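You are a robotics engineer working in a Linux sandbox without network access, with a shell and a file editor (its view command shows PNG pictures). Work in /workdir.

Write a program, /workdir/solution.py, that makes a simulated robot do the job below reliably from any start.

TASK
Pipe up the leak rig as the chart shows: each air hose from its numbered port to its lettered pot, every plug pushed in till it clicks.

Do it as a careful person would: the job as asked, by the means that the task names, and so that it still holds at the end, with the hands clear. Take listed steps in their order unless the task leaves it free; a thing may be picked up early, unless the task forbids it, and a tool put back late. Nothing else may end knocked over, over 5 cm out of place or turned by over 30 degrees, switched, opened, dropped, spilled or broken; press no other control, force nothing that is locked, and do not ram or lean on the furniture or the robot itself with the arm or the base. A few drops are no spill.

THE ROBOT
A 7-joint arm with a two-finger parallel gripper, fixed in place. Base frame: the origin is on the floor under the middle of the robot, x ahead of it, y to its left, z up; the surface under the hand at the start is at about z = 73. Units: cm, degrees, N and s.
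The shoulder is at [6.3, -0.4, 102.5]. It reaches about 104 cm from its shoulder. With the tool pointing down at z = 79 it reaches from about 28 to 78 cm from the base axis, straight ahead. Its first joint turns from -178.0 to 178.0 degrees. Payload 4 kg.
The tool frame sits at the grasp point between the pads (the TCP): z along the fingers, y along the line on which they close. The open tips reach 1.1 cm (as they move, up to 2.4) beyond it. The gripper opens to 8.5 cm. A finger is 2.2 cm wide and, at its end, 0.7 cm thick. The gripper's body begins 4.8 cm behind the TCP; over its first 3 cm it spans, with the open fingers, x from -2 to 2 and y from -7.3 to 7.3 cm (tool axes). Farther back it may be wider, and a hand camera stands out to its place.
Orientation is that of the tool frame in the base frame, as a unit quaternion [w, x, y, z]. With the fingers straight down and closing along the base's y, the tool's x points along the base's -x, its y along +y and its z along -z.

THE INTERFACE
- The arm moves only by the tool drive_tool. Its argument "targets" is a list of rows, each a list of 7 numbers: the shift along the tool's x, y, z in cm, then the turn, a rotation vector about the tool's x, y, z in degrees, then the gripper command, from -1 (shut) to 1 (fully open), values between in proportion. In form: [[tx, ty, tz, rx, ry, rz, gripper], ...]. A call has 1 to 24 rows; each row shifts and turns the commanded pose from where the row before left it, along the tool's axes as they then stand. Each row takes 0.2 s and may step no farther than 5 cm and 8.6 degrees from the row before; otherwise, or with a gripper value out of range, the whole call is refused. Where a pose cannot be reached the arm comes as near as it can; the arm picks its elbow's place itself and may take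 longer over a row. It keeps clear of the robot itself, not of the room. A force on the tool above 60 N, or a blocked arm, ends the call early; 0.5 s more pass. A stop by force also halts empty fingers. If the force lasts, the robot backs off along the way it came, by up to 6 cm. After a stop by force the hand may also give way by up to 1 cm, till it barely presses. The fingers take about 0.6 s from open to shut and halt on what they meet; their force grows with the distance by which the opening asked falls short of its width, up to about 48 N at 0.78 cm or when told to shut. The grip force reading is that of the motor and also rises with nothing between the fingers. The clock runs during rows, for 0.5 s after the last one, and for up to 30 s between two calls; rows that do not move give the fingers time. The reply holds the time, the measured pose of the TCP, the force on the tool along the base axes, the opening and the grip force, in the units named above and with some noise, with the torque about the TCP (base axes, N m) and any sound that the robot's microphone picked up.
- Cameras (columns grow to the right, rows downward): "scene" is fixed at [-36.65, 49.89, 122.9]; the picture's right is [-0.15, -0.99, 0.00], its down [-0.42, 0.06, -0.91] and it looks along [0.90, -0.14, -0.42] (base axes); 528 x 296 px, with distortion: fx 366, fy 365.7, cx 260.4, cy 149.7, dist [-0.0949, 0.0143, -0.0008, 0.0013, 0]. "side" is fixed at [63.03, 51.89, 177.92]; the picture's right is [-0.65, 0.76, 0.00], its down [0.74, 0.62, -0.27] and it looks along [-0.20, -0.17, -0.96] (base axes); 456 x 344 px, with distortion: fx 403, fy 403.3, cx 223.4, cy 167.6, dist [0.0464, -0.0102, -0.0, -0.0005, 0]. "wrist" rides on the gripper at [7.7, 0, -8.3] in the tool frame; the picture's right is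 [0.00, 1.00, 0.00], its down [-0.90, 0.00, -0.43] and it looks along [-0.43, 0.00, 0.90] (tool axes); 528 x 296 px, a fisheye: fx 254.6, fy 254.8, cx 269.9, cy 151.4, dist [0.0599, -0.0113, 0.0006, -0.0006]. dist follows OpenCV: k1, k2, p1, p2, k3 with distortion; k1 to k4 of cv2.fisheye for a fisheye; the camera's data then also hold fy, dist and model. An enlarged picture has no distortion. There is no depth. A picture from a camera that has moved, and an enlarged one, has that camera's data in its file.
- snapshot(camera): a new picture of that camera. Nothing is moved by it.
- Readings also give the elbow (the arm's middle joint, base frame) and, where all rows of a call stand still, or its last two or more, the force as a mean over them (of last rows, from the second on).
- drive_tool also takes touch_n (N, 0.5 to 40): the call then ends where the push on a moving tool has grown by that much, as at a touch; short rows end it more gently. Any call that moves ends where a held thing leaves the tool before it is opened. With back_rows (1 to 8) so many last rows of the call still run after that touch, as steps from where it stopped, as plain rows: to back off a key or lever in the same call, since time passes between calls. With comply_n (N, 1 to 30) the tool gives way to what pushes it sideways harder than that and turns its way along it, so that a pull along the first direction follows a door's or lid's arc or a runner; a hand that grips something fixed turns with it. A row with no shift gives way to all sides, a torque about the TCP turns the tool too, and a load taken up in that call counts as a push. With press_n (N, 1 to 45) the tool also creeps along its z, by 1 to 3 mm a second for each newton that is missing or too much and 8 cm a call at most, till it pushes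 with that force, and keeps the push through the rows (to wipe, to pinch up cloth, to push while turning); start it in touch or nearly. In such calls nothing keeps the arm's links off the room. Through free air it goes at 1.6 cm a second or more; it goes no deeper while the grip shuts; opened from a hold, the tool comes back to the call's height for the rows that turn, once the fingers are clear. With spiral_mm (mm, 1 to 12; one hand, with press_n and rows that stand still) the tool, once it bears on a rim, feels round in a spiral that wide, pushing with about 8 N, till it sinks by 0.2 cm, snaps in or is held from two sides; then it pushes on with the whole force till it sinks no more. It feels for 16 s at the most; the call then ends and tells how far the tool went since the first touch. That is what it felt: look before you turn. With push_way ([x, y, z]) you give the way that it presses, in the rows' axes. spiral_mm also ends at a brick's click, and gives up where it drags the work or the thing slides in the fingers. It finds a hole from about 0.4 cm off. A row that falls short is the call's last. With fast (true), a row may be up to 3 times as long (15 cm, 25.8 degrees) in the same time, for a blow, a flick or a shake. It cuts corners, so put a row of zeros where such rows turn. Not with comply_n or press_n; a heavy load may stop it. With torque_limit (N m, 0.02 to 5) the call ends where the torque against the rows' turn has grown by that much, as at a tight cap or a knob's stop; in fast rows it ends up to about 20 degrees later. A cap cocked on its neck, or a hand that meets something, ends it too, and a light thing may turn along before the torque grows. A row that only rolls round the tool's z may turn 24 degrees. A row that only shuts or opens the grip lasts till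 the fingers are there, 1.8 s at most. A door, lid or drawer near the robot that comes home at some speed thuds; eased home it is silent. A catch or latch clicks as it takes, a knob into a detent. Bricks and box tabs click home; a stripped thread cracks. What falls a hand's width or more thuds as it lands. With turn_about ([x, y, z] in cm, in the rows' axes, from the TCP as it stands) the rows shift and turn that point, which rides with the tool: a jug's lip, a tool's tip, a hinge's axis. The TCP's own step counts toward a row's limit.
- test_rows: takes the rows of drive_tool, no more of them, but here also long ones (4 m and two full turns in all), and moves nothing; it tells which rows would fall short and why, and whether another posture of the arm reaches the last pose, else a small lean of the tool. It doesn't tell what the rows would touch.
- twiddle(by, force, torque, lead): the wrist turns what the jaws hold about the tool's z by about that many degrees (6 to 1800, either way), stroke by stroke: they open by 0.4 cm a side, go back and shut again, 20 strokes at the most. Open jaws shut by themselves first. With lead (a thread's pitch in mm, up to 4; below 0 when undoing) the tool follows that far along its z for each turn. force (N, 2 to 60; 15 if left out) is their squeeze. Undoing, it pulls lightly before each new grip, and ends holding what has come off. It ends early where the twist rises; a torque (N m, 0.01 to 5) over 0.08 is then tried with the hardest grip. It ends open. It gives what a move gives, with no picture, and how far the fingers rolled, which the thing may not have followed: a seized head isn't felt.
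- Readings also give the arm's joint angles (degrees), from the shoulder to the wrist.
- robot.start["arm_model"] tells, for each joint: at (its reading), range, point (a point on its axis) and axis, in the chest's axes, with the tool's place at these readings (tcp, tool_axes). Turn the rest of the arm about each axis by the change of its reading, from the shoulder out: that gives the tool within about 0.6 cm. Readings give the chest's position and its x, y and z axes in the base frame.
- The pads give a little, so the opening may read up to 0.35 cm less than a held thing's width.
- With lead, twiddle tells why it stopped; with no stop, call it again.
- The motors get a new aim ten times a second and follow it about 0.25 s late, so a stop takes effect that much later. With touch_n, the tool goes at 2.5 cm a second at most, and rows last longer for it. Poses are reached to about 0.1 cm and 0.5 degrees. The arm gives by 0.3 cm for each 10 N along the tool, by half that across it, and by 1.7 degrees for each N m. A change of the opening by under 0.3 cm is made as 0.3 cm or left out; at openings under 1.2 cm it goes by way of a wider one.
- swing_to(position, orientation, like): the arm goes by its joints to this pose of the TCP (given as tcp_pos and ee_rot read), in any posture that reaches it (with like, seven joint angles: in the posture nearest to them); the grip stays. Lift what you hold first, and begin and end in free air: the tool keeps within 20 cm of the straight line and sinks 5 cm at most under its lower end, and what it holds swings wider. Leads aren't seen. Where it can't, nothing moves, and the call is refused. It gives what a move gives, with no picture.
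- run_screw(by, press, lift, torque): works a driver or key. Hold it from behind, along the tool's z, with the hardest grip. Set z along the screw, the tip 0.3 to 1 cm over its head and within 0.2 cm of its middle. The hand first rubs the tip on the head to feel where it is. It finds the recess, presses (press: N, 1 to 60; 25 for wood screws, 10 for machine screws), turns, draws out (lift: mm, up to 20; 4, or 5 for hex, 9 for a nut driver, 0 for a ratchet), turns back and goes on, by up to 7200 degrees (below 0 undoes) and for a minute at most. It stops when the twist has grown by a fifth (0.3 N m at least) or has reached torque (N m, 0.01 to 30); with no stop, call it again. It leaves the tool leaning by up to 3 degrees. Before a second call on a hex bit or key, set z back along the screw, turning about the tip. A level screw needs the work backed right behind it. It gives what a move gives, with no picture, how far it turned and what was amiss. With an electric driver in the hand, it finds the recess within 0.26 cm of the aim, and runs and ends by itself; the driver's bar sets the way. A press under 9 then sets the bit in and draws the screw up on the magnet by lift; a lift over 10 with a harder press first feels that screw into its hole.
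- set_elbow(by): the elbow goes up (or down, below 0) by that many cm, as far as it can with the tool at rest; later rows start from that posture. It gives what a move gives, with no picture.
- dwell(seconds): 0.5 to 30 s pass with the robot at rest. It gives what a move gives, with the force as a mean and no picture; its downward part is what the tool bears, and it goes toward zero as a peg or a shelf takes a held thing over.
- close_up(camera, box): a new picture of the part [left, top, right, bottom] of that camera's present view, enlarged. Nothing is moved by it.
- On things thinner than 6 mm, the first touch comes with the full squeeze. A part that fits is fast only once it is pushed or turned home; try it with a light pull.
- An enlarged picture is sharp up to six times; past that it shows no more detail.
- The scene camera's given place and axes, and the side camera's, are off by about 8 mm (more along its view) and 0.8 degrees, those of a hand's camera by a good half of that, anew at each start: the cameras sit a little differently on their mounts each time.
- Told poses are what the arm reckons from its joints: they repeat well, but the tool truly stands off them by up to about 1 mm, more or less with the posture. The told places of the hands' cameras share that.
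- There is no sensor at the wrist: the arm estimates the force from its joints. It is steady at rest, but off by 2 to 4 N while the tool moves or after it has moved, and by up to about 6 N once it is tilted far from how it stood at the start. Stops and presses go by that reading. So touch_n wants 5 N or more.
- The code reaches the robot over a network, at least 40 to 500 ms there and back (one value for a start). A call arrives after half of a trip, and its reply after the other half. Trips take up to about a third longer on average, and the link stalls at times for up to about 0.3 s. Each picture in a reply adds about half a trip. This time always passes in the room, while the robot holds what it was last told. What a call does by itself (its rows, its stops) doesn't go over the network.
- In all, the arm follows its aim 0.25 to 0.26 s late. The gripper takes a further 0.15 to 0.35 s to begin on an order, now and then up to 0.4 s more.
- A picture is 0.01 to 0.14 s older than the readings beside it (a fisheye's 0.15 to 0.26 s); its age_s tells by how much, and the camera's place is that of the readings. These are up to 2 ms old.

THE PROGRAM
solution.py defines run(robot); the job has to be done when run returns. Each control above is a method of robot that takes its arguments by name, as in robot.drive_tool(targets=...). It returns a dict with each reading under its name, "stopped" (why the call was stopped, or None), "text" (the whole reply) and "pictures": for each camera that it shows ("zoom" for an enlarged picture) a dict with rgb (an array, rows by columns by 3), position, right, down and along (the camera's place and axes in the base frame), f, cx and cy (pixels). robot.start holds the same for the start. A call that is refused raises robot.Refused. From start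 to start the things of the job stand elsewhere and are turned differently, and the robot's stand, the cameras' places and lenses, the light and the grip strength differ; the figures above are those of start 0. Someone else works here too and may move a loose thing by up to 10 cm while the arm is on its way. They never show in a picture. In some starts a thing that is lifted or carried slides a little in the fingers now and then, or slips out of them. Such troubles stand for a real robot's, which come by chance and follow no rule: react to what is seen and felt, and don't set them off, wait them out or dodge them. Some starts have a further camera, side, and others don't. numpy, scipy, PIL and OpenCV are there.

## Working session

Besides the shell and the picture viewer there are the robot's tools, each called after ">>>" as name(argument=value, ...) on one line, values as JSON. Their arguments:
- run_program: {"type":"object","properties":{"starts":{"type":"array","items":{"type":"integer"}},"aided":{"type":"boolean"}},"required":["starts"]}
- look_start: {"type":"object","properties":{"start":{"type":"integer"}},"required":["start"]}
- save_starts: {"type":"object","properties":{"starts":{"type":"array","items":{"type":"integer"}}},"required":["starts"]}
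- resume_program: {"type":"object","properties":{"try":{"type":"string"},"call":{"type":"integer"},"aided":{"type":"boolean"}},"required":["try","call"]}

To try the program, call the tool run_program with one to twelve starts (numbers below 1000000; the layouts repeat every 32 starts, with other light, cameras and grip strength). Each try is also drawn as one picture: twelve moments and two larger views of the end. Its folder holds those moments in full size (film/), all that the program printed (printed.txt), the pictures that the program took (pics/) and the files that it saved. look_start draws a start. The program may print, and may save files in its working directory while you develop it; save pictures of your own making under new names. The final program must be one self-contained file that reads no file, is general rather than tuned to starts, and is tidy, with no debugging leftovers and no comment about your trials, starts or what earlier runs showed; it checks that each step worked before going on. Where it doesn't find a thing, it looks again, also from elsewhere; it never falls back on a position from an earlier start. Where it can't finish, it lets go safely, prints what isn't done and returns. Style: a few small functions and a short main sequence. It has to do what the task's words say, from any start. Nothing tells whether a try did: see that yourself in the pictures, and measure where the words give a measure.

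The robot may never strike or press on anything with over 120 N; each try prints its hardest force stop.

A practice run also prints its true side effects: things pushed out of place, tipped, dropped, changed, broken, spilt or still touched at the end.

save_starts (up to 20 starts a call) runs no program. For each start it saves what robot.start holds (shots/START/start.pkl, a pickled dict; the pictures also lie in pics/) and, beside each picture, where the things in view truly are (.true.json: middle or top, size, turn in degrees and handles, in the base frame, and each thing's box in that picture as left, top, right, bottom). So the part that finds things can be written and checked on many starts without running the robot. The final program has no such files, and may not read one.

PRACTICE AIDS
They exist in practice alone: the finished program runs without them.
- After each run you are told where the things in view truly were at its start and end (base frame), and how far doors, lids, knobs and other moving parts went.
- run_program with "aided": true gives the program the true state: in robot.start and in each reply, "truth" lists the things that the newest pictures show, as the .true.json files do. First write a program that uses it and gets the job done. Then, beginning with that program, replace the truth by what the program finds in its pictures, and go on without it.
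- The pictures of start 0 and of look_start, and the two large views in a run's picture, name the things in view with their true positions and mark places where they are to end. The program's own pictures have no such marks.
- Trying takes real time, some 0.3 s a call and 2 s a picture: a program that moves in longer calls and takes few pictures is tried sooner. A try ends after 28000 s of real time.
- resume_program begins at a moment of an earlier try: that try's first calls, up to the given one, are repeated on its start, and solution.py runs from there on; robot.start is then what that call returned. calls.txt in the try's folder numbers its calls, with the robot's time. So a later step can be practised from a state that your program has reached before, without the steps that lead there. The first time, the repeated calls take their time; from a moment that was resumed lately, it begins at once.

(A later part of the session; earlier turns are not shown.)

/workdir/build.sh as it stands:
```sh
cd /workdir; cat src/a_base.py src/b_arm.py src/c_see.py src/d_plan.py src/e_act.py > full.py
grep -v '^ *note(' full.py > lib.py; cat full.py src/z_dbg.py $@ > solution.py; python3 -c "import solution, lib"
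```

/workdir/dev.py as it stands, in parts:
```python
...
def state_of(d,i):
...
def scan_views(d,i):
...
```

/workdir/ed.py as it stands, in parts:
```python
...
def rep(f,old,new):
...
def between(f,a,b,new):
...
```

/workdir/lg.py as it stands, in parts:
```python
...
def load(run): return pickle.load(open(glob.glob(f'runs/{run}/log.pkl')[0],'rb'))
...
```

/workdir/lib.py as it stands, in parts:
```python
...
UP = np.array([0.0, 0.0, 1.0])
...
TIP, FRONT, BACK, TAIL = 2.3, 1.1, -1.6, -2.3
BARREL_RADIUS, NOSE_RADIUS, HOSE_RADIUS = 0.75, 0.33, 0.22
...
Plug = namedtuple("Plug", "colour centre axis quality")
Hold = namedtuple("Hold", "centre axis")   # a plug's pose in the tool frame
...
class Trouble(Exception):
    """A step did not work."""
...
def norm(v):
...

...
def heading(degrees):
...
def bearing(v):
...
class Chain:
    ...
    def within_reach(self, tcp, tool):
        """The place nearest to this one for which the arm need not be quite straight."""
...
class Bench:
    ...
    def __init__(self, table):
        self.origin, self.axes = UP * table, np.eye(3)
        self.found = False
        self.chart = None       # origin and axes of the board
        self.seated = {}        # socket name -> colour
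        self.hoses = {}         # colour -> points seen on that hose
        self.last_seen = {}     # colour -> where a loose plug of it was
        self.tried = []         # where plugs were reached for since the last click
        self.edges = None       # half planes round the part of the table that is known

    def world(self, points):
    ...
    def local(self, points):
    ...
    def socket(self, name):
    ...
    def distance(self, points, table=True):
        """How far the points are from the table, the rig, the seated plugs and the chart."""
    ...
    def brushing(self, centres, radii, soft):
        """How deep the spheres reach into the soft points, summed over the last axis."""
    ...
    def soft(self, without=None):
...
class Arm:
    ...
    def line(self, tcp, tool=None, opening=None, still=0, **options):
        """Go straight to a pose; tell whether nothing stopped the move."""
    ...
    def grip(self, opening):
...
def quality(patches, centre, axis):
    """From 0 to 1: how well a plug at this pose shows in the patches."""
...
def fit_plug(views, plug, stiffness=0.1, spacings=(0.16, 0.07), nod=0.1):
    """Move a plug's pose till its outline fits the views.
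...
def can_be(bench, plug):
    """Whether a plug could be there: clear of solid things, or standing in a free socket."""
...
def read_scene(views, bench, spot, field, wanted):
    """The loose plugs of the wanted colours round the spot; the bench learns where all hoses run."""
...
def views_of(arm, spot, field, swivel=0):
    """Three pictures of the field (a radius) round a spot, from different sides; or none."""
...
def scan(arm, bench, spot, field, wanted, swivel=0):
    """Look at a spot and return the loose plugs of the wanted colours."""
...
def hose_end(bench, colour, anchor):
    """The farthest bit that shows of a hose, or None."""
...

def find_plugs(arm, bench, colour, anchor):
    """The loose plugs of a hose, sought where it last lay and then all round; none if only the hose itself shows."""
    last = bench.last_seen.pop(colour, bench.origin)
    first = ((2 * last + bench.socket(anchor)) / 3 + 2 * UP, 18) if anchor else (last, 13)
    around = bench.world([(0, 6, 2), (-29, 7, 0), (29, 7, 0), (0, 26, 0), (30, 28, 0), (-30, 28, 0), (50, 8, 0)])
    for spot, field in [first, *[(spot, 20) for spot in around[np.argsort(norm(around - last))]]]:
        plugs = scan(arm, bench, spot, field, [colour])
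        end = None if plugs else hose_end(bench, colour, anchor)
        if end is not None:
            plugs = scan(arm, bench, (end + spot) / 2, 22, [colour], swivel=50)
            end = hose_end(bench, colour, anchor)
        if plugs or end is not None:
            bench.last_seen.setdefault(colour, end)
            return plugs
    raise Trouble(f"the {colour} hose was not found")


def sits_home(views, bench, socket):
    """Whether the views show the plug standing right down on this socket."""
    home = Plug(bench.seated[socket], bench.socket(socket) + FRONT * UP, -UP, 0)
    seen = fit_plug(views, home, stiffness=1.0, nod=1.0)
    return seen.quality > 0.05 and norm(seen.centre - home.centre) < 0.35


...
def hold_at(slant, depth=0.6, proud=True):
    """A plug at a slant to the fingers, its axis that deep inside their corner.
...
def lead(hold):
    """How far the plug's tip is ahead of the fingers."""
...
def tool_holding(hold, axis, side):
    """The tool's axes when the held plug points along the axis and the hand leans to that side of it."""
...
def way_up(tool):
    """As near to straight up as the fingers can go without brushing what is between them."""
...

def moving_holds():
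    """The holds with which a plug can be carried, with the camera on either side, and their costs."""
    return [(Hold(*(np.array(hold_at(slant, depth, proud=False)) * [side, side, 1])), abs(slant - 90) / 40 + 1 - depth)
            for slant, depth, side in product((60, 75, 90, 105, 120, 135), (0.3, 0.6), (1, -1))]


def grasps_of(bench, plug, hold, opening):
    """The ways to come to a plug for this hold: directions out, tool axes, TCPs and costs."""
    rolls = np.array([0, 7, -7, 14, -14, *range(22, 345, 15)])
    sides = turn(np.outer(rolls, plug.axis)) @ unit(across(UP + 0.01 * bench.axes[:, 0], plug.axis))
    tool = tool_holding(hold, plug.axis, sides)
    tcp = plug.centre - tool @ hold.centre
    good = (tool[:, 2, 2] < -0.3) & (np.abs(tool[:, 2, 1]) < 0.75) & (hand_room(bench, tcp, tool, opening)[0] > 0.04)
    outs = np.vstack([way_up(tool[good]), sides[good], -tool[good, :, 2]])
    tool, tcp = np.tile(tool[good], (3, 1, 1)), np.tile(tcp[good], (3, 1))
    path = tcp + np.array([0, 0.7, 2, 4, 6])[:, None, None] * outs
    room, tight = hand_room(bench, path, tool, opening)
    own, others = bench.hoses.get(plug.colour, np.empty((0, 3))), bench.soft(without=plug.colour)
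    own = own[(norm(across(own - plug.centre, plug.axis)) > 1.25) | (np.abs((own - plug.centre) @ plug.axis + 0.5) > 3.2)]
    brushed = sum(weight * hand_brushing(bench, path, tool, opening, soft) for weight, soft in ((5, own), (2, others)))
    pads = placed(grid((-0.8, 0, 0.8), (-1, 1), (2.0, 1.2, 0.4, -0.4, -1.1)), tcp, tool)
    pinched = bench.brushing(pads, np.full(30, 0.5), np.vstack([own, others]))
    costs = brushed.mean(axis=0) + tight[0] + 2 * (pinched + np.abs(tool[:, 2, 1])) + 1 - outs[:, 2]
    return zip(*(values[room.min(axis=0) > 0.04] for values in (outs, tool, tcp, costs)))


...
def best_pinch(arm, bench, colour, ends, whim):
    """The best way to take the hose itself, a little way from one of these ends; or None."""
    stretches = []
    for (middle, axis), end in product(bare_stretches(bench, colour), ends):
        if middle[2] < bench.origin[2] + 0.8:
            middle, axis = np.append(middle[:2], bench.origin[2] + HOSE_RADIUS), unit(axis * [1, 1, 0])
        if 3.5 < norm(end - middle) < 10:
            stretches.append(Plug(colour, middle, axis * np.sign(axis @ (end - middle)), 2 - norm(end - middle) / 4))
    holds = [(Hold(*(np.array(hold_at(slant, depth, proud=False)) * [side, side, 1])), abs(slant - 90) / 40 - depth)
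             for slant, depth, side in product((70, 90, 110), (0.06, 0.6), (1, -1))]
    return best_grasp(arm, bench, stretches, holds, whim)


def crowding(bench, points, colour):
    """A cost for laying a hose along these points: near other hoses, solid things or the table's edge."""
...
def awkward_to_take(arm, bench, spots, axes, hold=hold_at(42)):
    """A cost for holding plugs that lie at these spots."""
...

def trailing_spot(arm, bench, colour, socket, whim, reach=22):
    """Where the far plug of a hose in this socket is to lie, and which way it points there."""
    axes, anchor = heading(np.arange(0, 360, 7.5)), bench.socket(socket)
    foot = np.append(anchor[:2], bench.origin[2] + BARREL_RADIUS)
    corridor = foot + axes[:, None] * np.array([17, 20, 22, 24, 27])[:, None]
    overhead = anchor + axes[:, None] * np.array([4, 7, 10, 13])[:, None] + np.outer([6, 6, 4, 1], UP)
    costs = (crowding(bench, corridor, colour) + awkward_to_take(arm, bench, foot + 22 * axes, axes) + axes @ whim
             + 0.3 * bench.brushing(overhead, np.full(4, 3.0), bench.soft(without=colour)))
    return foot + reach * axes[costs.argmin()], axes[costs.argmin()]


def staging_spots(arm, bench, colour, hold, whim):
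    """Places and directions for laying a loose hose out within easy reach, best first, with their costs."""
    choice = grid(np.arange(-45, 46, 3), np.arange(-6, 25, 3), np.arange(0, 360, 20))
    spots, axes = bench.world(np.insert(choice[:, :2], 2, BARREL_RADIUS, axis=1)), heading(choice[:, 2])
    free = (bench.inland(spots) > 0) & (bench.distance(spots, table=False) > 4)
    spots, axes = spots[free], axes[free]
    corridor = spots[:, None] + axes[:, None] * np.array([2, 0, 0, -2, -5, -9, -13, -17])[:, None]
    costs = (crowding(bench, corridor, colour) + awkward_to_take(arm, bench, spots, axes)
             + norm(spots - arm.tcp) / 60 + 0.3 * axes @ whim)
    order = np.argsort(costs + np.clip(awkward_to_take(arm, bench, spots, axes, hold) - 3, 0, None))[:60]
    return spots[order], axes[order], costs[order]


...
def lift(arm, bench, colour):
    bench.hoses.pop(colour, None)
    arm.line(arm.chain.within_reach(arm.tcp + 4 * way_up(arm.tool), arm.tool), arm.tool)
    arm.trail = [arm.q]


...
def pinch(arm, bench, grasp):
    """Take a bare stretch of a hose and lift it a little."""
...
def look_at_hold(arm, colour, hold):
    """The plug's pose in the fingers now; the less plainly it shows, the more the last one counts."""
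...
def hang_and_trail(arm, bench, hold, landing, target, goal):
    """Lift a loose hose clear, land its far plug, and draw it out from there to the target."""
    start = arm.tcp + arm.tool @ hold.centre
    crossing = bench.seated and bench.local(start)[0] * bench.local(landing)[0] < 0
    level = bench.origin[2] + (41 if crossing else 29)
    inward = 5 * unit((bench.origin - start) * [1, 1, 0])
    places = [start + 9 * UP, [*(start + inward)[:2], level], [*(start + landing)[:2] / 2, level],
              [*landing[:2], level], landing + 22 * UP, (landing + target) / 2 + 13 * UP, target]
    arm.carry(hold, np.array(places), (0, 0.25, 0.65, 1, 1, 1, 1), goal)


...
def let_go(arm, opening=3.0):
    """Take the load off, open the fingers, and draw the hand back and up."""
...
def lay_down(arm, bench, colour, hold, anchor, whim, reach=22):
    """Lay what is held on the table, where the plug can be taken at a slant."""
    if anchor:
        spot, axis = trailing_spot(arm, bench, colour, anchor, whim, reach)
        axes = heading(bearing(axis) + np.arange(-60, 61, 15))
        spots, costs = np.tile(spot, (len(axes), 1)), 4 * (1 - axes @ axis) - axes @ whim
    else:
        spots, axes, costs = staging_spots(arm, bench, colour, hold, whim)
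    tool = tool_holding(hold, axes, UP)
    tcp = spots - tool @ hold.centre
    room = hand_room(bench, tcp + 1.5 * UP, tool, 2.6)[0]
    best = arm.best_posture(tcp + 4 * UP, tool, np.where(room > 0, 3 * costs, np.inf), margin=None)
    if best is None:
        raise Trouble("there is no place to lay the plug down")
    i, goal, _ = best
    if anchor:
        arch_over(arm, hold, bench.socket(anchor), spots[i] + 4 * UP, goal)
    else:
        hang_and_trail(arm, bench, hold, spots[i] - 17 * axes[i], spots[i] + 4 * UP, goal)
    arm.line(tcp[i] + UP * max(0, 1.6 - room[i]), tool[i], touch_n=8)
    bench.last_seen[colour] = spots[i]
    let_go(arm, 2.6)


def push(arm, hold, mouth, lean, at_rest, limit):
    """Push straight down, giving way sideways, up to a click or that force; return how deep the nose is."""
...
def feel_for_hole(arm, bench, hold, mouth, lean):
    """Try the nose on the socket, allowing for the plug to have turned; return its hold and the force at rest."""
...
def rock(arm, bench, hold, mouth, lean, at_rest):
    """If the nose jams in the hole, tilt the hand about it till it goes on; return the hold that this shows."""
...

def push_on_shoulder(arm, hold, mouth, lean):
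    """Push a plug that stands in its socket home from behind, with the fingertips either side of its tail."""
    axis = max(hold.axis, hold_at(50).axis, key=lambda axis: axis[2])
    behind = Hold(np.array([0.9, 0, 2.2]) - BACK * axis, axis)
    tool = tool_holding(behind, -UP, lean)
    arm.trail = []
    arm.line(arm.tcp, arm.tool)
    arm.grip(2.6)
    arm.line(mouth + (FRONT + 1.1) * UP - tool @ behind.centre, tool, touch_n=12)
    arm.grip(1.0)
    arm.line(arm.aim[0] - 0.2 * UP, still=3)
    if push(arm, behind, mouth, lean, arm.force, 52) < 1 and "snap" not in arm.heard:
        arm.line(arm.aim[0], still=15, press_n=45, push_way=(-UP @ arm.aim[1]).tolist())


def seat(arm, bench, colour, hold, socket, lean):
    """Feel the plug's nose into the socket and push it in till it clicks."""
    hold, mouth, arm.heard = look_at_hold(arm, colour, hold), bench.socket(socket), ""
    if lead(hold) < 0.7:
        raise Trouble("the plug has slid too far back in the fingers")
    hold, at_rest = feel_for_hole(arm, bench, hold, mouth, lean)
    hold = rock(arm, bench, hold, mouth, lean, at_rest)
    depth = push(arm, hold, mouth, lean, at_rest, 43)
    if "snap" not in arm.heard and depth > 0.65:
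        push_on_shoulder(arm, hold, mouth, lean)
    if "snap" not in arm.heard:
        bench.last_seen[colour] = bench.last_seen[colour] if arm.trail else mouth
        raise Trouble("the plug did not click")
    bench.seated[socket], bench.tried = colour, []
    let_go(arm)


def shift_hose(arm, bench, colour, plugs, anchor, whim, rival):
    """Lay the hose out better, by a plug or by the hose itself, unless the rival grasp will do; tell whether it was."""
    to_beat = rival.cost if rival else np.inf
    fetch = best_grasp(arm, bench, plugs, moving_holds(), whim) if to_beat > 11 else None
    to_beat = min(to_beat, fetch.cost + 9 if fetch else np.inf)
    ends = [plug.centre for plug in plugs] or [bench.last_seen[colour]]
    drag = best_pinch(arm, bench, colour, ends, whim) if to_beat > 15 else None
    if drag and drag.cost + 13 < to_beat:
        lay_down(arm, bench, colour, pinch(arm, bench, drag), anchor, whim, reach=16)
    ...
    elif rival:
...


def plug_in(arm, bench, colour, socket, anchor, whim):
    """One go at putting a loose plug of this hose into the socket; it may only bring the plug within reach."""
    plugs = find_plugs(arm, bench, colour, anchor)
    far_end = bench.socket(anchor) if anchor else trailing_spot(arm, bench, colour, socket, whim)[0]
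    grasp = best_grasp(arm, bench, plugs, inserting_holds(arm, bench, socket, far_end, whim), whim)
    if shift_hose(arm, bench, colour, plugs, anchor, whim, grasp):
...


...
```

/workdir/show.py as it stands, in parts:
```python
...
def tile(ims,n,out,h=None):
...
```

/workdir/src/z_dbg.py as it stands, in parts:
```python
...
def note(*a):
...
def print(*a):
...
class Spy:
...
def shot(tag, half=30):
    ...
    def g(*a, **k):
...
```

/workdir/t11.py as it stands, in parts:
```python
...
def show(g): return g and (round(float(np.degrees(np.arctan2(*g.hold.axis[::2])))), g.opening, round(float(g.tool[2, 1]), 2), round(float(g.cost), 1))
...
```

```bash
cd /workdir && python3 - <<'E'
from ed import *
rep(A,"""        self.hoses = {}         # colour -> points seen on that hose
""","""        self.unclicked = {}     # colour -> the socket in which a plug of it was left short of its click
        self.hoses = {}         # colour -> points seen on that hose
""")
# ---- seeing
between(C,"def find_plugs(","def sits_home(",'''def left_standing(arm, bench, colour, swivel):
    """The plug of this hose that was left in a socket short of its click, if it still stands there."""
    spot = bench.socket(bench.unclicked[colour]) + (FRONT + 0.5) * UP
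    views = views_of(arm, spot, 13, swivel)
    if views:
        read_scene(views, bench, spot, 13, [])
        plug = fit_plug(views, Plug(colour, spot, -UP, 0), stiffness=1.0, nod=1.0)
        note("  standing", (plug.centre - spot) @ bench.axes, plug.axis @ bench.axes, plug.quality.round(2))
        if plug.quality > 0.1 and can_be(bench, plug):
            return [plug]
    return []


def find_plugs(arm, bench, colour, anchor, swivel):
    """The loose plugs of a hose, sought where it last lay and then all round; none if only the hose itself shows."""
    plugs = colour in bench.unclicked and (left_standing(arm, bench, colour, swivel)
                                           or left_standing(arm, bench, colour, swivel + 50))
    if plugs:
        return plugs
    last = bench.last_seen.pop(colour, bench.origin)
    first = ((2 * last + bench.socket(anchor)) / 3 + 2 * UP, 18) if anchor else (last, 13)
    around = bench.world([(0, 6, 2), (-29, 7, 0), (29, 7, 0), (0, 26, 0), (30, 28, 0), (-30, 28, 0), (50, 8, 0)])
    for spot, field in [first, *[(spot, 20) for spot in around[np.argsort(norm(around - last))]]]:
        plugs = scan(arm, bench, spot, field, [colour], swivel)
        end = None if plugs else hose_end(bench, colour, anchor)
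        if end is not None:
            plugs = scan(arm, bench, (end + spot) / 2, 22, [colour], swivel + 50)
            end = hose_end(bench, colour, anchor)
        if plugs or end is not None:
            bench.last_seen.setdefault(colour, end)
            return plugs
    raise Trouble(f"the {colour} hose was not found")


''')
# ---- planning
between(D,"def moving_holds(","def grasps_of(",'''def level_hold(slant, depth, side, shift=0.0):
    """A hold by the barrel's middle, or that far behind it, with the camera on one side or the other."""
    centre, axis = np.array(hold_at(slant, depth, proud=False)) * [side, side, 1]
    return Hold(centre + shift * axis, axis)


def moving_holds():
    """The holds with which a plug can be carried, and their costs."""
    return [(level_hold(slant, depth, side, shift), abs(slant - 90) / 40 + 1 - depth + 2 * abs(shift))
            for slant, depth, side, shift in product(range(60, 136, 15), (0.3, 0.6), (1, -1), (0, 0.8, -0.8))]


''')
rep(D,"""    holds = [(Hold(*(np.array(hold_at(slant, depth, proud=False)) * [side, side, 1])), abs(slant - 90) / 40 - depth)
""","""    holds = [(level_hold(slant, depth, side), abs(slant - 90) / 40 - depth)
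""")
between(D,"def trailing_spot(","def staging_spots(",'''def trailing_ways(arm, bench, colour, socket, whim):
    """The ways in which a hose in this socket could lie out on the table, best first, with their costs."""
    axes, anchor = heading(np.arange(0, 360, 7.5)), bench.socket(socket)
    corridor = far_end_of(bench, socket, axes[:, None], np.array([17, 20, 22, 24, 27])[:, None])
    overhead = anchor + axes[:, None] * np.array([4, 7, 10, 13])[:, None] + np.outer([6, 6, 4, 1], UP)
    costs = (crowding(bench, corridor, colour) + awkward_to_take(arm, bench, far_end_of(bench, socket, axes), axes)
             + 0.3 * bench.brushing(overhead, np.full(4, 3.0), bench.soft(without=colour)) + axes @ whim)
    return axes[np.argsort(costs)], np.sort(costs)


def far_end_of(bench, socket, way, reach=22):
    """Where the far plug lies when a hose runs from the socket that way."""
    return np.append(bench.socket(socket)[:2], bench.origin[2] + BARREL_RADIUS) + reach * way


''')
# ---- acting
rep(Ee,"""    bench.hoses.pop(colour, None)
    arm.line(arm.chain.within_reach(arm.tcp + 4 * way_up(arm.tool), arm.tool), arm.tool)
    arm.trail = [arm.q]
""","""    if not arm.line(arm.chain.within_reach(arm.tcp + 4 * way_up(arm.tool), arm.tool), arm.tool, touch_n=20):
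        raise Trouble("the hose could not be lifted")
    bench.hoses.pop(colour, None)
    bench.unclicked.pop(colour, None)
    arm.trail = [arm.q]
""")
rep(Ee,"""    crossing = bench.seated and bench.local(start)[0] * bench.local(landing)[0] < 0
    level = bench.origin[2] + (41 if crossing else 29)
""","""    beneath = np.linspace(start, landing, 12) * [1, 1, 0] + (bench.origin[2] + 3) * UP
    level = bench.origin[2] + (41 if bench.distance(beneath[2:], table=False).min() < 1.5 else 29)
""")
rep(Ee,"""        spot, axis = trailing_spot(arm, bench, colour, anchor, whim, reach)
        axes = heading(bearing(axis) + np.arange(-60, 61, 15))
        spots, costs = np.tile(spot, (len(axes), 1)), 4 * (1 - axes @ axis) - axes @ whim
""","""        ways, costs = (np.repeat(values[:12], 9, axis=0) for values in trailing_ways(arm, bench, colour, anchor, whim))
        spots, axes = far_end_of(bench, anchor, ways, reach), heading(bearing(ways) + np.tile(range(-60, 61, 15), 12))
        costs = costs + np.sum(4 * (ways - axes) * ways, axis=1) - axes @ whim
""")
between(Ee,"def push_on_shoulder(","def shift_hose(",'''def push_on_shoulder(arm, hold, mouth, lean):
    """Push a plug that stands in its socket home from behind, with the fingertips shut on its tail."""
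    axis = max(hold.axis, hold_at(50).axis, key=lambda axis: axis[2])
    behind = Hold(np.array([0.9, 0, 2.2]) - BACK * axis, axis)
    tool = tool_holding(behind, -UP, lean)
    arm.trail = []
    arm.line(arm.tcp, arm.tool)
    arm.grip(2.6)
    arm.line(mouth + (FRONT + 1.1) * UP - tool @ behind.centre, tool, touch_n=12)
    arm.grip(1.0)
    arm.line(arm.aim[0] - 0.2 * UP, still=3)
    at_rest = arm.force
    if push(arm, behind, mouth, lean, at_rest, 3) < 1:
        arm.grip(0)
        push(arm, behind, mouth, lean, at_rest, 48)


def seat(arm, bench, colour, hold, socket, lean):
    """Feel the plug's nose into the socket and push it in till it clicks."""
    hold, mouth, arm.heard = look_at_hold(arm, colour, hold), bench.socket(socket), ""
    if lead(hold) < 0.7:
        raise Trouble("the plug has slid too far back in the fingers")
    hold, at_rest = feel_for_hole(arm, bench, hold, mouth, lean)
    hold = rock(arm, bench, hold, mouth, lean, at_rest)
    depth = push(arm, hold, mouth, lean, at_rest, 43)
    if "snap" not in arm.heard:
        if depth < 0.65:
            raise Trouble("the plug jammed in the socket's mouth")
        bench.unclicked[colour] = socket
        push_on_shoulder(arm, hold, mouth, lean)
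    let_go(arm)
    if "snap" not in arm.heard:
        raise Trouble("the plug did not click")
    bench.unclicked.pop(colour, None)
    bench.seated[socket], bench.tried = colour, []


''')
rep(Ee,"""    plugs = find_plugs(arm, bench, colour, anchor)
    far_end = bench.socket(anchor) if anchor else trailing_spot(arm, bench, colour, socket, whim)[0]
""","""    plugs = find_plugs(arm, bench, colour, anchor, swivel=15 * whim[0])
    way = trailing_ways(arm, bench, colour, socket, whim)[0][0]
    far_end = bench.socket(anchor) if anchor else far_end_of(bench, socket, way)
""")
E
grep -n trailing_spot src/*.py | grep -v t_res; sh build.sh; cat > t12.py <<'E'
from dev import *
import lib
for r,st in (('028_start14',33),('028_start14',39),('028_start14',42),('028_start9',26)):
    d=load(r); arm,b=state_of(d,st); b.tried=[]; col,s,anchor=d['states'][st]['args'][:3]; w=d['states'][st]['args'][3]; L,V=scan_views(d,st); arm.q=L[-1]['q']
    arm.tcp=L[-1]['tcp']; b.hoses.pop(col,None)
    for hold in (level_hold(90,.06,1),level_hold(90,.6,-1),level_hold(70,.06,1)):
        def ao(arm,hold,a,t,g): raise KeyError(f"{b.local(t)} {g.round()}")
        lib.arch_over=ao
        try: lay_down(arm,b,col,hold,anchor,w,16)
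        except Exception as e: print(r,st,col,anchor,e)
E
python3 t12.py
```

```text
028_start14 33 red 1 '[-25.87   7.98   4.75] [70. 74. -0. 23.  0. 84. 35.]'
028_start14 33 red 1 '[-25.87   7.98   4.75] [  70.   74.   -0.   23.   -0.   83. -145.]'
028_start14 33 red 1 '[-24.71   9.72   4.75] [ 64.  58.  -0.  61. -15.  45.  43.]'
028_start14 39 green A '[-24.68   3.24   4.75] [ 71.  63.  -0.  47.   0.  70. 101.]'
028_start14 39 green A '[-24.68   3.24   4.75] [ 71.  63.  -0.  47.   0.  70. -79.]'
028_start14 39 green A '[-27.86  10.89   4.75] [ 63.  69.  -0.  36. -20.  67.  71.]'
028_start14 42 green A '[-26.77   6.86   4.75] [ 71.  72.  -0.  25.   0.  82. 101.]'
028_start14 42 green A '[-26.77   6.86   4.75] [ 71.  73.  -0.  26.  -0.  82. -79.]'
028_start14 42 green A '[-27.45   8.84   4.75] [ 63.  75.  -0.  22. -20.  82.  90.]'
028_start9 26 green A '[-24.71   3.28   4.75] [ 71.  63.  -0.  46.   0.  71. 131.]'
028_start9 26 green A '[-24.71   3.28   4.75] [ 71.  64.  -0.  46.  -0.  70. -49.]'
028_start9 26 green A '[-24.71   3.28   4.75] [ 62.  70.  -0.  33. -19.  84. 113.]'
```

```bash
cd /workdir && cat > src/t_force.py <<'E'

_shift, DONE = shift_hose, set()
def shift_hose(arm, bench, colour, plugs, anchor, whim, rival):
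    key = (colour, anchor)
    if key not in DONE and (colour, bool(anchor)) in (('yellow', False), ('red', True), ('green', True)):
        DONE.add(key)
        drag = best_pinch(arm, bench, colour, [p.centre for p in plugs], whim)
        note('  FORCED drag', show(drag))
        if drag:
            hold = pinch(arm, bench, drag); shot('pinched')
            lay_down(arm, bench, colour, hold, anchor, whim, reach=16)
            return True
    return _shift(arm, bench, colour, plugs, anchor, whim, rival)
_push = push
def push(arm, hold, mouth, lean, at_rest, limit):
    n = len(arm.bench.seated)
    if limit == 43: limit = 19
    if limit == 48 and n in (2, 7, 9) and n not in DONE: DONE.add(n); limit = 6; note('FORCED no click')
    return _push(arm, hold, mouth, lean, at_rest, limit)
E
sh build.sh src/t_force.py && echo ok
```

```text
ok
```

>>> run_program(starts=[2,9,14,5], aided=true)

```text
start 2: the program ran to its end; ended at 1628 s after 1018 calls; force stops 0; side effects: none; picture: runs/029_start2/film.png
truly, at the start (base frame, cm): air hose middle [11.7, 47.6, 73.3]; hose plug middle [20.8, 44.3, 73.7], turned -103.0 degrees; hose plug middle [21.3, 48.6, 73.7], turned -100.0 degrees; air hose middle [64.6, 4.7, 73.3]; hose plug middle [57.1, 10.8, 73.7], turned -155.0 degrees; hose plug middle [60.6, 13.5, 73.7], turned 76.0 degrees; air hose middle [24.3, 53.1, 73.3]; hose plug middle [29.3, 44.8, 73.7], turned 145.0 degrees; hose plug middle [32.5, 47.8, 73.7], turned 130.0 degrees; air hose middle [71.1, 8.4, 73.3]; hose plug middle [65.0, 16.0, 73.7], turned 161.0 degrees; hose plug middle [68.9, 17.9, 73.7], turned 38.0 degrees; air hose middle [34.2, 64.4, 73.3]; hose plug middle [38.0, 55.5, 73.7], turned 72.0 degrees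; hose plug middle [41.5, 58.1, 73.7], turned 124.0 degrees; hose chart middle [56.3, 65.5, 86.3], turned -48.0 degrees
truly, at the end (base frame, cm): air hose middle [42.1, 37.2, 83.6]; hose plug middle [34.0, 38.2, 78.1], turned -169.0 degrees; hose plug middle [47.4, 43.1, 80.1], turned 159.0 degrees; air hose middle [43.6, 34.9, 82.8]; hose plug middle [55.8, 34.6, 80.1], turned -173.0 degrees; hose plug middle [38.2, 33.9, 78.2], turned 124.0 degrees; air hose middle [39.4, 38.6, 84.1]; hose plug middle [43.1, 47.3, 80.1], turned -30.0 degrees; hose plug middle [42.5, 29.8, 78.1], turned 58.0 degrees; air hose middle [51.6, 30.4, 81.5]; hose plug middle [60.1, 30.4, 80.1], turned -71.0 degrees; hose plug middle [46.7, 25.5, 78.1], turned 28.0 degrees; air hose middle [48.3, 30.4, 83.7]; hose plug middle [50.9, 21.2, 78.1], turned 170.0 degrees; hose plug middle [51.6, 38.9, 80.1], turned -77.0 degrees; hose chart middle [56.3, 65.5, 86.3], turned -48.0 degrees
green hose, socket 3: the plug did not click @ 753
all ten plugs are home @ 1018
seated D25C1BA3E4 goes 13 real 2291

start 9: the program ran to its end; ended at 4554 s after 2176 calls; force stops 1, the hardest at 60 N; side effects: none; picture: runs/029_start9/film.png
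truly, at the start (base frame, cm): air hose middle [15.7, 57.3, 73.3]; hose plug middle [24.0, 52.3, 73.7], turned -111.0 degrees; hose plug middle [25.4, 56.4, 73.7], turned -111.0 degrees; air hose middle [66.9, 20.1, 73.3]; hose plug middle [57.1, 20.5, 73.7], turned -118.0 degrees; hose plug middle [58.3, 24.7, 73.7], turned 104.0 degrees; air hose middle [26.6, 75.8, 73.5]; hose plug middle [26.2, 66.2, 73.7], turned -171.0 degrees; hose plug middle [29.4, 66.6, 73.7], turned -172.0 degrees; air hose middle [71.5, 26.5, 73.3]; hose plug middle [62.6, 30.2, 73.7], turned -170.0 degrees; hose plug middle [65.1, 33.8, 73.7], turned 67.0 degrees; air hose middle [27.6, 78.9, 73.5]; hose plug middle [35.3, 73.1, 73.7], turned 62.0 degrees; hose plug middle [36.6, 76.1, 73.7], turned 61.0 degrees
truly, at the end (base frame, cm): air hose middle [39.7, 57.2, 83.3]; hose plug middle [34.0, 52.3, 78.1], turned -43.0 degrees; hose plug middle [47.4, 57.3, 80.1], turned 168.0 degrees; air hose middle [47.3, 48.4, 82.3]; hose plug middle [38.2, 48.1, 78.1], turned 55.0 degrees; hose plug middle [55.8, 48.8, 80.2], turned 89.0 degrees; air hose middle [41.9, 50.1, 82.6]; hose plug middle [43.1, 61.5, 80.1], turned 54.0 degrees; hose plug middle [42.4, 43.8, 78.1], turned 43.0 degrees; air hose middle [51.7, 38.4, 85.0]; hose plug middle [60.1, 44.5, 80.3], turned 116.0 degrees; hose plug middle [46.7, 39.6, 78.1], turned 135.0 degrees; air hose middle [54.6, 43.3, 84.0]; hose plug middle [50.9, 35.4, 78.1], turned 62.0 degrees; hose plug middle [51.6, 53.0, 80.1], turned -162.0 degrees; hose chart middle [58.3, 78.5, 86.3], turned -54.0 degrees
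yellow hose, socket 2: the fingers met something before they were round the plug @ 247
yellow hose, socket 2: the hose caught on something @ 327
black hose, socket 5: the plug did not click @ 628
green hose, socket 3: the green plug can't be reached @ 1161
green hose, socket 3: a swing was stopped: the arm was blocked; the commanded pose is now the measured one @ 1202
green hose, socket 3: the plug did not click @ 1324
blue hose, socket 4: the plug did not click @ 1568
blue hose, socket 4: the plug is no longer where it was seen @ 1590
blue hose, socket 4: the hose could not be lifted @ 1618
blue hose, socket 4: the hose caught on something @ 1672
blue hose, socket 4: the hose caught on something @ 1710
blue hose, socket 4: a swing was stopped: the arm was blocked; the commanded pose is now the measured one @ 1750
blue hose, socket 4: the hose caught on something @ 1795
blue hose, socket 4: the hose caught on something @ 1840
blue hose, socket 4: the hose caught on something @ 1893
blue hose, socket 4: the fingers closed to 0.0 cm instead of 0.44 @ 1992
blue hose, socket 4: the fingers closed to 0.0 cm instead of 0.44 @ 2026
blue hose, socket 4: the hose caught on something @ 2077
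all ten plugs are home @ 2176
seated D25C1BA3E4 goes 36 real 6110

start 14: the program ran to its end; ended at 2405 s after 1523 calls; force stops 0; side effects: none; picture: runs/029_start14/film.png
truly, at the start (base frame, cm): air hose middle [14.1, 67.8, 73.3]; hose plug middle [20.5, 60.4, 73.7], turned 68.0 degrees; hose plug middle [23.0, 64.0, 73.7], turned 82.0 degrees; air hose middle [67.0, 24.7, 73.5]; hose plug middle [57.8, 27.1, 73.7], turned 65.0 degrees; hose plug middle [58.5, 28.8, 73.7], turned 75.0 degrees; air hose middle [23.8, 67.7, 73.3]; hose plug middle [28.8, 59.2, 73.7], turned 62.0 degrees; hose plug middle [31.7, 62.4, 73.7], turned 146.0 degrees; air hose middle [72.4, 25.5, 73.4]; hose plug middle [67.7, 33.9, 73.7], turned -165.0 degrees; hose plug middle [72.2, 35.4, 73.7], turned -169.0 degrees; air hose middle [26.7, 77.1, 73.3]; hose plug middle [31.6, 68.8, 73.7], turned 79.0 degrees; hose plug middle [34.8, 71.9, 73.7], turned 132.0 degrees
truly, at the end (base frame, cm): air hose middle [42.0, 51.6, 83.5]; hose plug middle [34.0, 52.3, 78.1], turned -169.0 degrees; hose plug middle [47.4, 57.3, 80.1], turned -124.0 degrees; air hose middle [46.6, 44.5, 81.6]; hose plug middle [38.2, 48.1, 78.1], turned -179.0 degrees; hose plug middle [55.8, 48.8, 80.1], turned -55.0 degrees; air hose middle [46.6, 51.9, 83.8]; hose plug middle [43.2, 61.5, 80.1], turned -161.0 degrees; hose plug middle [42.4, 43.9, 78.1], turned -138.0 degrees; air hose middle [52.1, 45.0, 85.1]; hose plug middle [60.1, 44.5, 80.2], turned -122.0 degrees; hose plug middle [46.7, 39.7, 78.1], turned -51.0 degrees; air hose middle [49.5, 44.5, 82.7]; hose plug middle [50.9, 35.3, 78.1], turned -137.0 degrees; hose plug middle [51.7, 53.0, 80.1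], turned -148.0 degrees; hose chart middle [61.2, 78.5, 86.3], turned -61.0 degrees
yellow hose, socket D: the plug jammed in the socket's mouth @ 165
black hose, socket 5: the plug jammed in the socket's mouth @ 491
black hose, socket 5: the plug did not click @ 585
black hose, socket 5: the plug did not click @ 722
black hose, socket C: the fingers closed to 0.0 cm instead of 0.44 @ 845
green hose, socket 3: the plug did not click @ 1262
green hose, socket 3: the hose could not be lifted @ 1292
all ten plugs are home @ 1523
seated D25C1BA3E4 goes 20 real 3584

start 5: the program ran to its end; ended at 4451 s after 2684 calls; force stops 0; side effects: none; picture: runs/029_start5/film.png
truly, at the start (base frame, cm): air hose middle [15.6, 64.5, 73.3]; hose plug middle [17.1, 54.9, 73.7], turned 36.0 degrees; hose plug middle [21.2, 56.5, 73.7], turned 49.0 degrees; air hose middle [61.4, 17.7, 73.3]; hose plug middle [52.7, 22.1, 73.7], turned -142.0 degrees; hose plug middle [55.5, 25.5, 73.7], turned 83.0 degrees; air hose middle [23.4, 66.8, 73.3]; hose plug middle [27.1, 57.8, 73.7], turned 71.0 degrees; hose plug middle [30.7, 60.3, 73.7], turned 123.0 degrees; air hose middle [67.6, 24.5, 73.3]; hose plug middle [60.2, 30.9, 73.7], turned 164.0 degrees; hose plug middle [63.8, 33.5, 73.7], turned 48.0 degrees; air hose middle [28.2, 75.6, 73.3]; hose plug middle [33.2, 67.3, 73.7], turned 80.0 degrees; hose plug middle [36.3, 70.4, 73.7], turned 132.0 degrees
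truly, at the end (base frame, cm): air hose middle [38.7, 47.0, 82.3]; hose plug middle [43.8, 53.7, 80.1], turned 127.0 degrees; hose plug middle [30.4, 48.8, 78.1], turned -159.0 degrees; air hose middle [43.3, 41.6, 81.1]; hose plug middle [52.3, 45.2, 80.1], turned -41.0 degrees; hose plug middle [34.7, 44.5, 78.1], turned -139.0 degrees; air hose middle [35.6, 64.0, 82.5]; hose plug middle [39.6, 58.0, 80.1], turned -167.0 degrees; hose plug middle [27.7, 64.5, 73.8], turned 128.0 degrees; air hose middle [50.8, 36.9, 81.7]; hose plug middle [56.6, 41.0, 80.1], turned 37.0 degrees; hose plug middle [43.1, 36.1, 78.1], turned -79.0 degrees; air hose middle [45.1, 40.8, 81.2]; hose plug middle [47.4, 31.8, 78.3], turned -107.0 degrees; hose plug middle [48.1, 49.5, 80.1], turned 137.0 degrees; hose chart middle [59.0, 73.3, 86.3], turned -34.0 degrees
yellow hose, socket D: the fingers closed to 1.49 cm instead of 0.44 @ 85
black hose, socket 5: the plug did not click @ 358
black hose, socket 5: the hose could not be lifted @ 387
green hose, socket A: the plug jammed in the socket's mouth @ 788
green hose, socket A: the plug jammed in the socket's mouth @ 866
green hose, socket A: the hose caught on something @ 935
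green hose, socket A: the hose caught on something @ 985
green hose, socket A: the hose caught on something @ 1031
green hose, socket A: the hose caught on something @ 1081
green hose, socket A: the fingers closed to 0.26 cm instead of 1.5 @ 1123
green hose, socket A: the hose caught on something @ 1161
green hose, socket 3: the plug jammed in the socket's mouth @ 1264
the plug is not home in socket 3 @ 1435
blue hose, socket 4: the plug jammed in the socket's mouth @ 1612
blue hose, socket 4: the plug did not click @ 1696
green hose, socket A: the hose could not be lifted @ 1823
green hose, socket A: a swing was stopped: the held thing left the tool; the commanded pose is now the measured one @ 1897
green hose, socket A: the hose caught on something @ 1943
green hose, socket 3: the plug jammed in the socket's mouth @ 2070
green hose, socket 3: the plug jammed in the socket's mouth @ 2208
green hose, socket 3: the plug jammed in the socket's mouth @ 2286
green hose, socket 3: the plug jammed in the socket's mouth @ 2430
not done: no plug is home in 3 @ 2684
seated D25C1BE4A goes 38 real 6619
```

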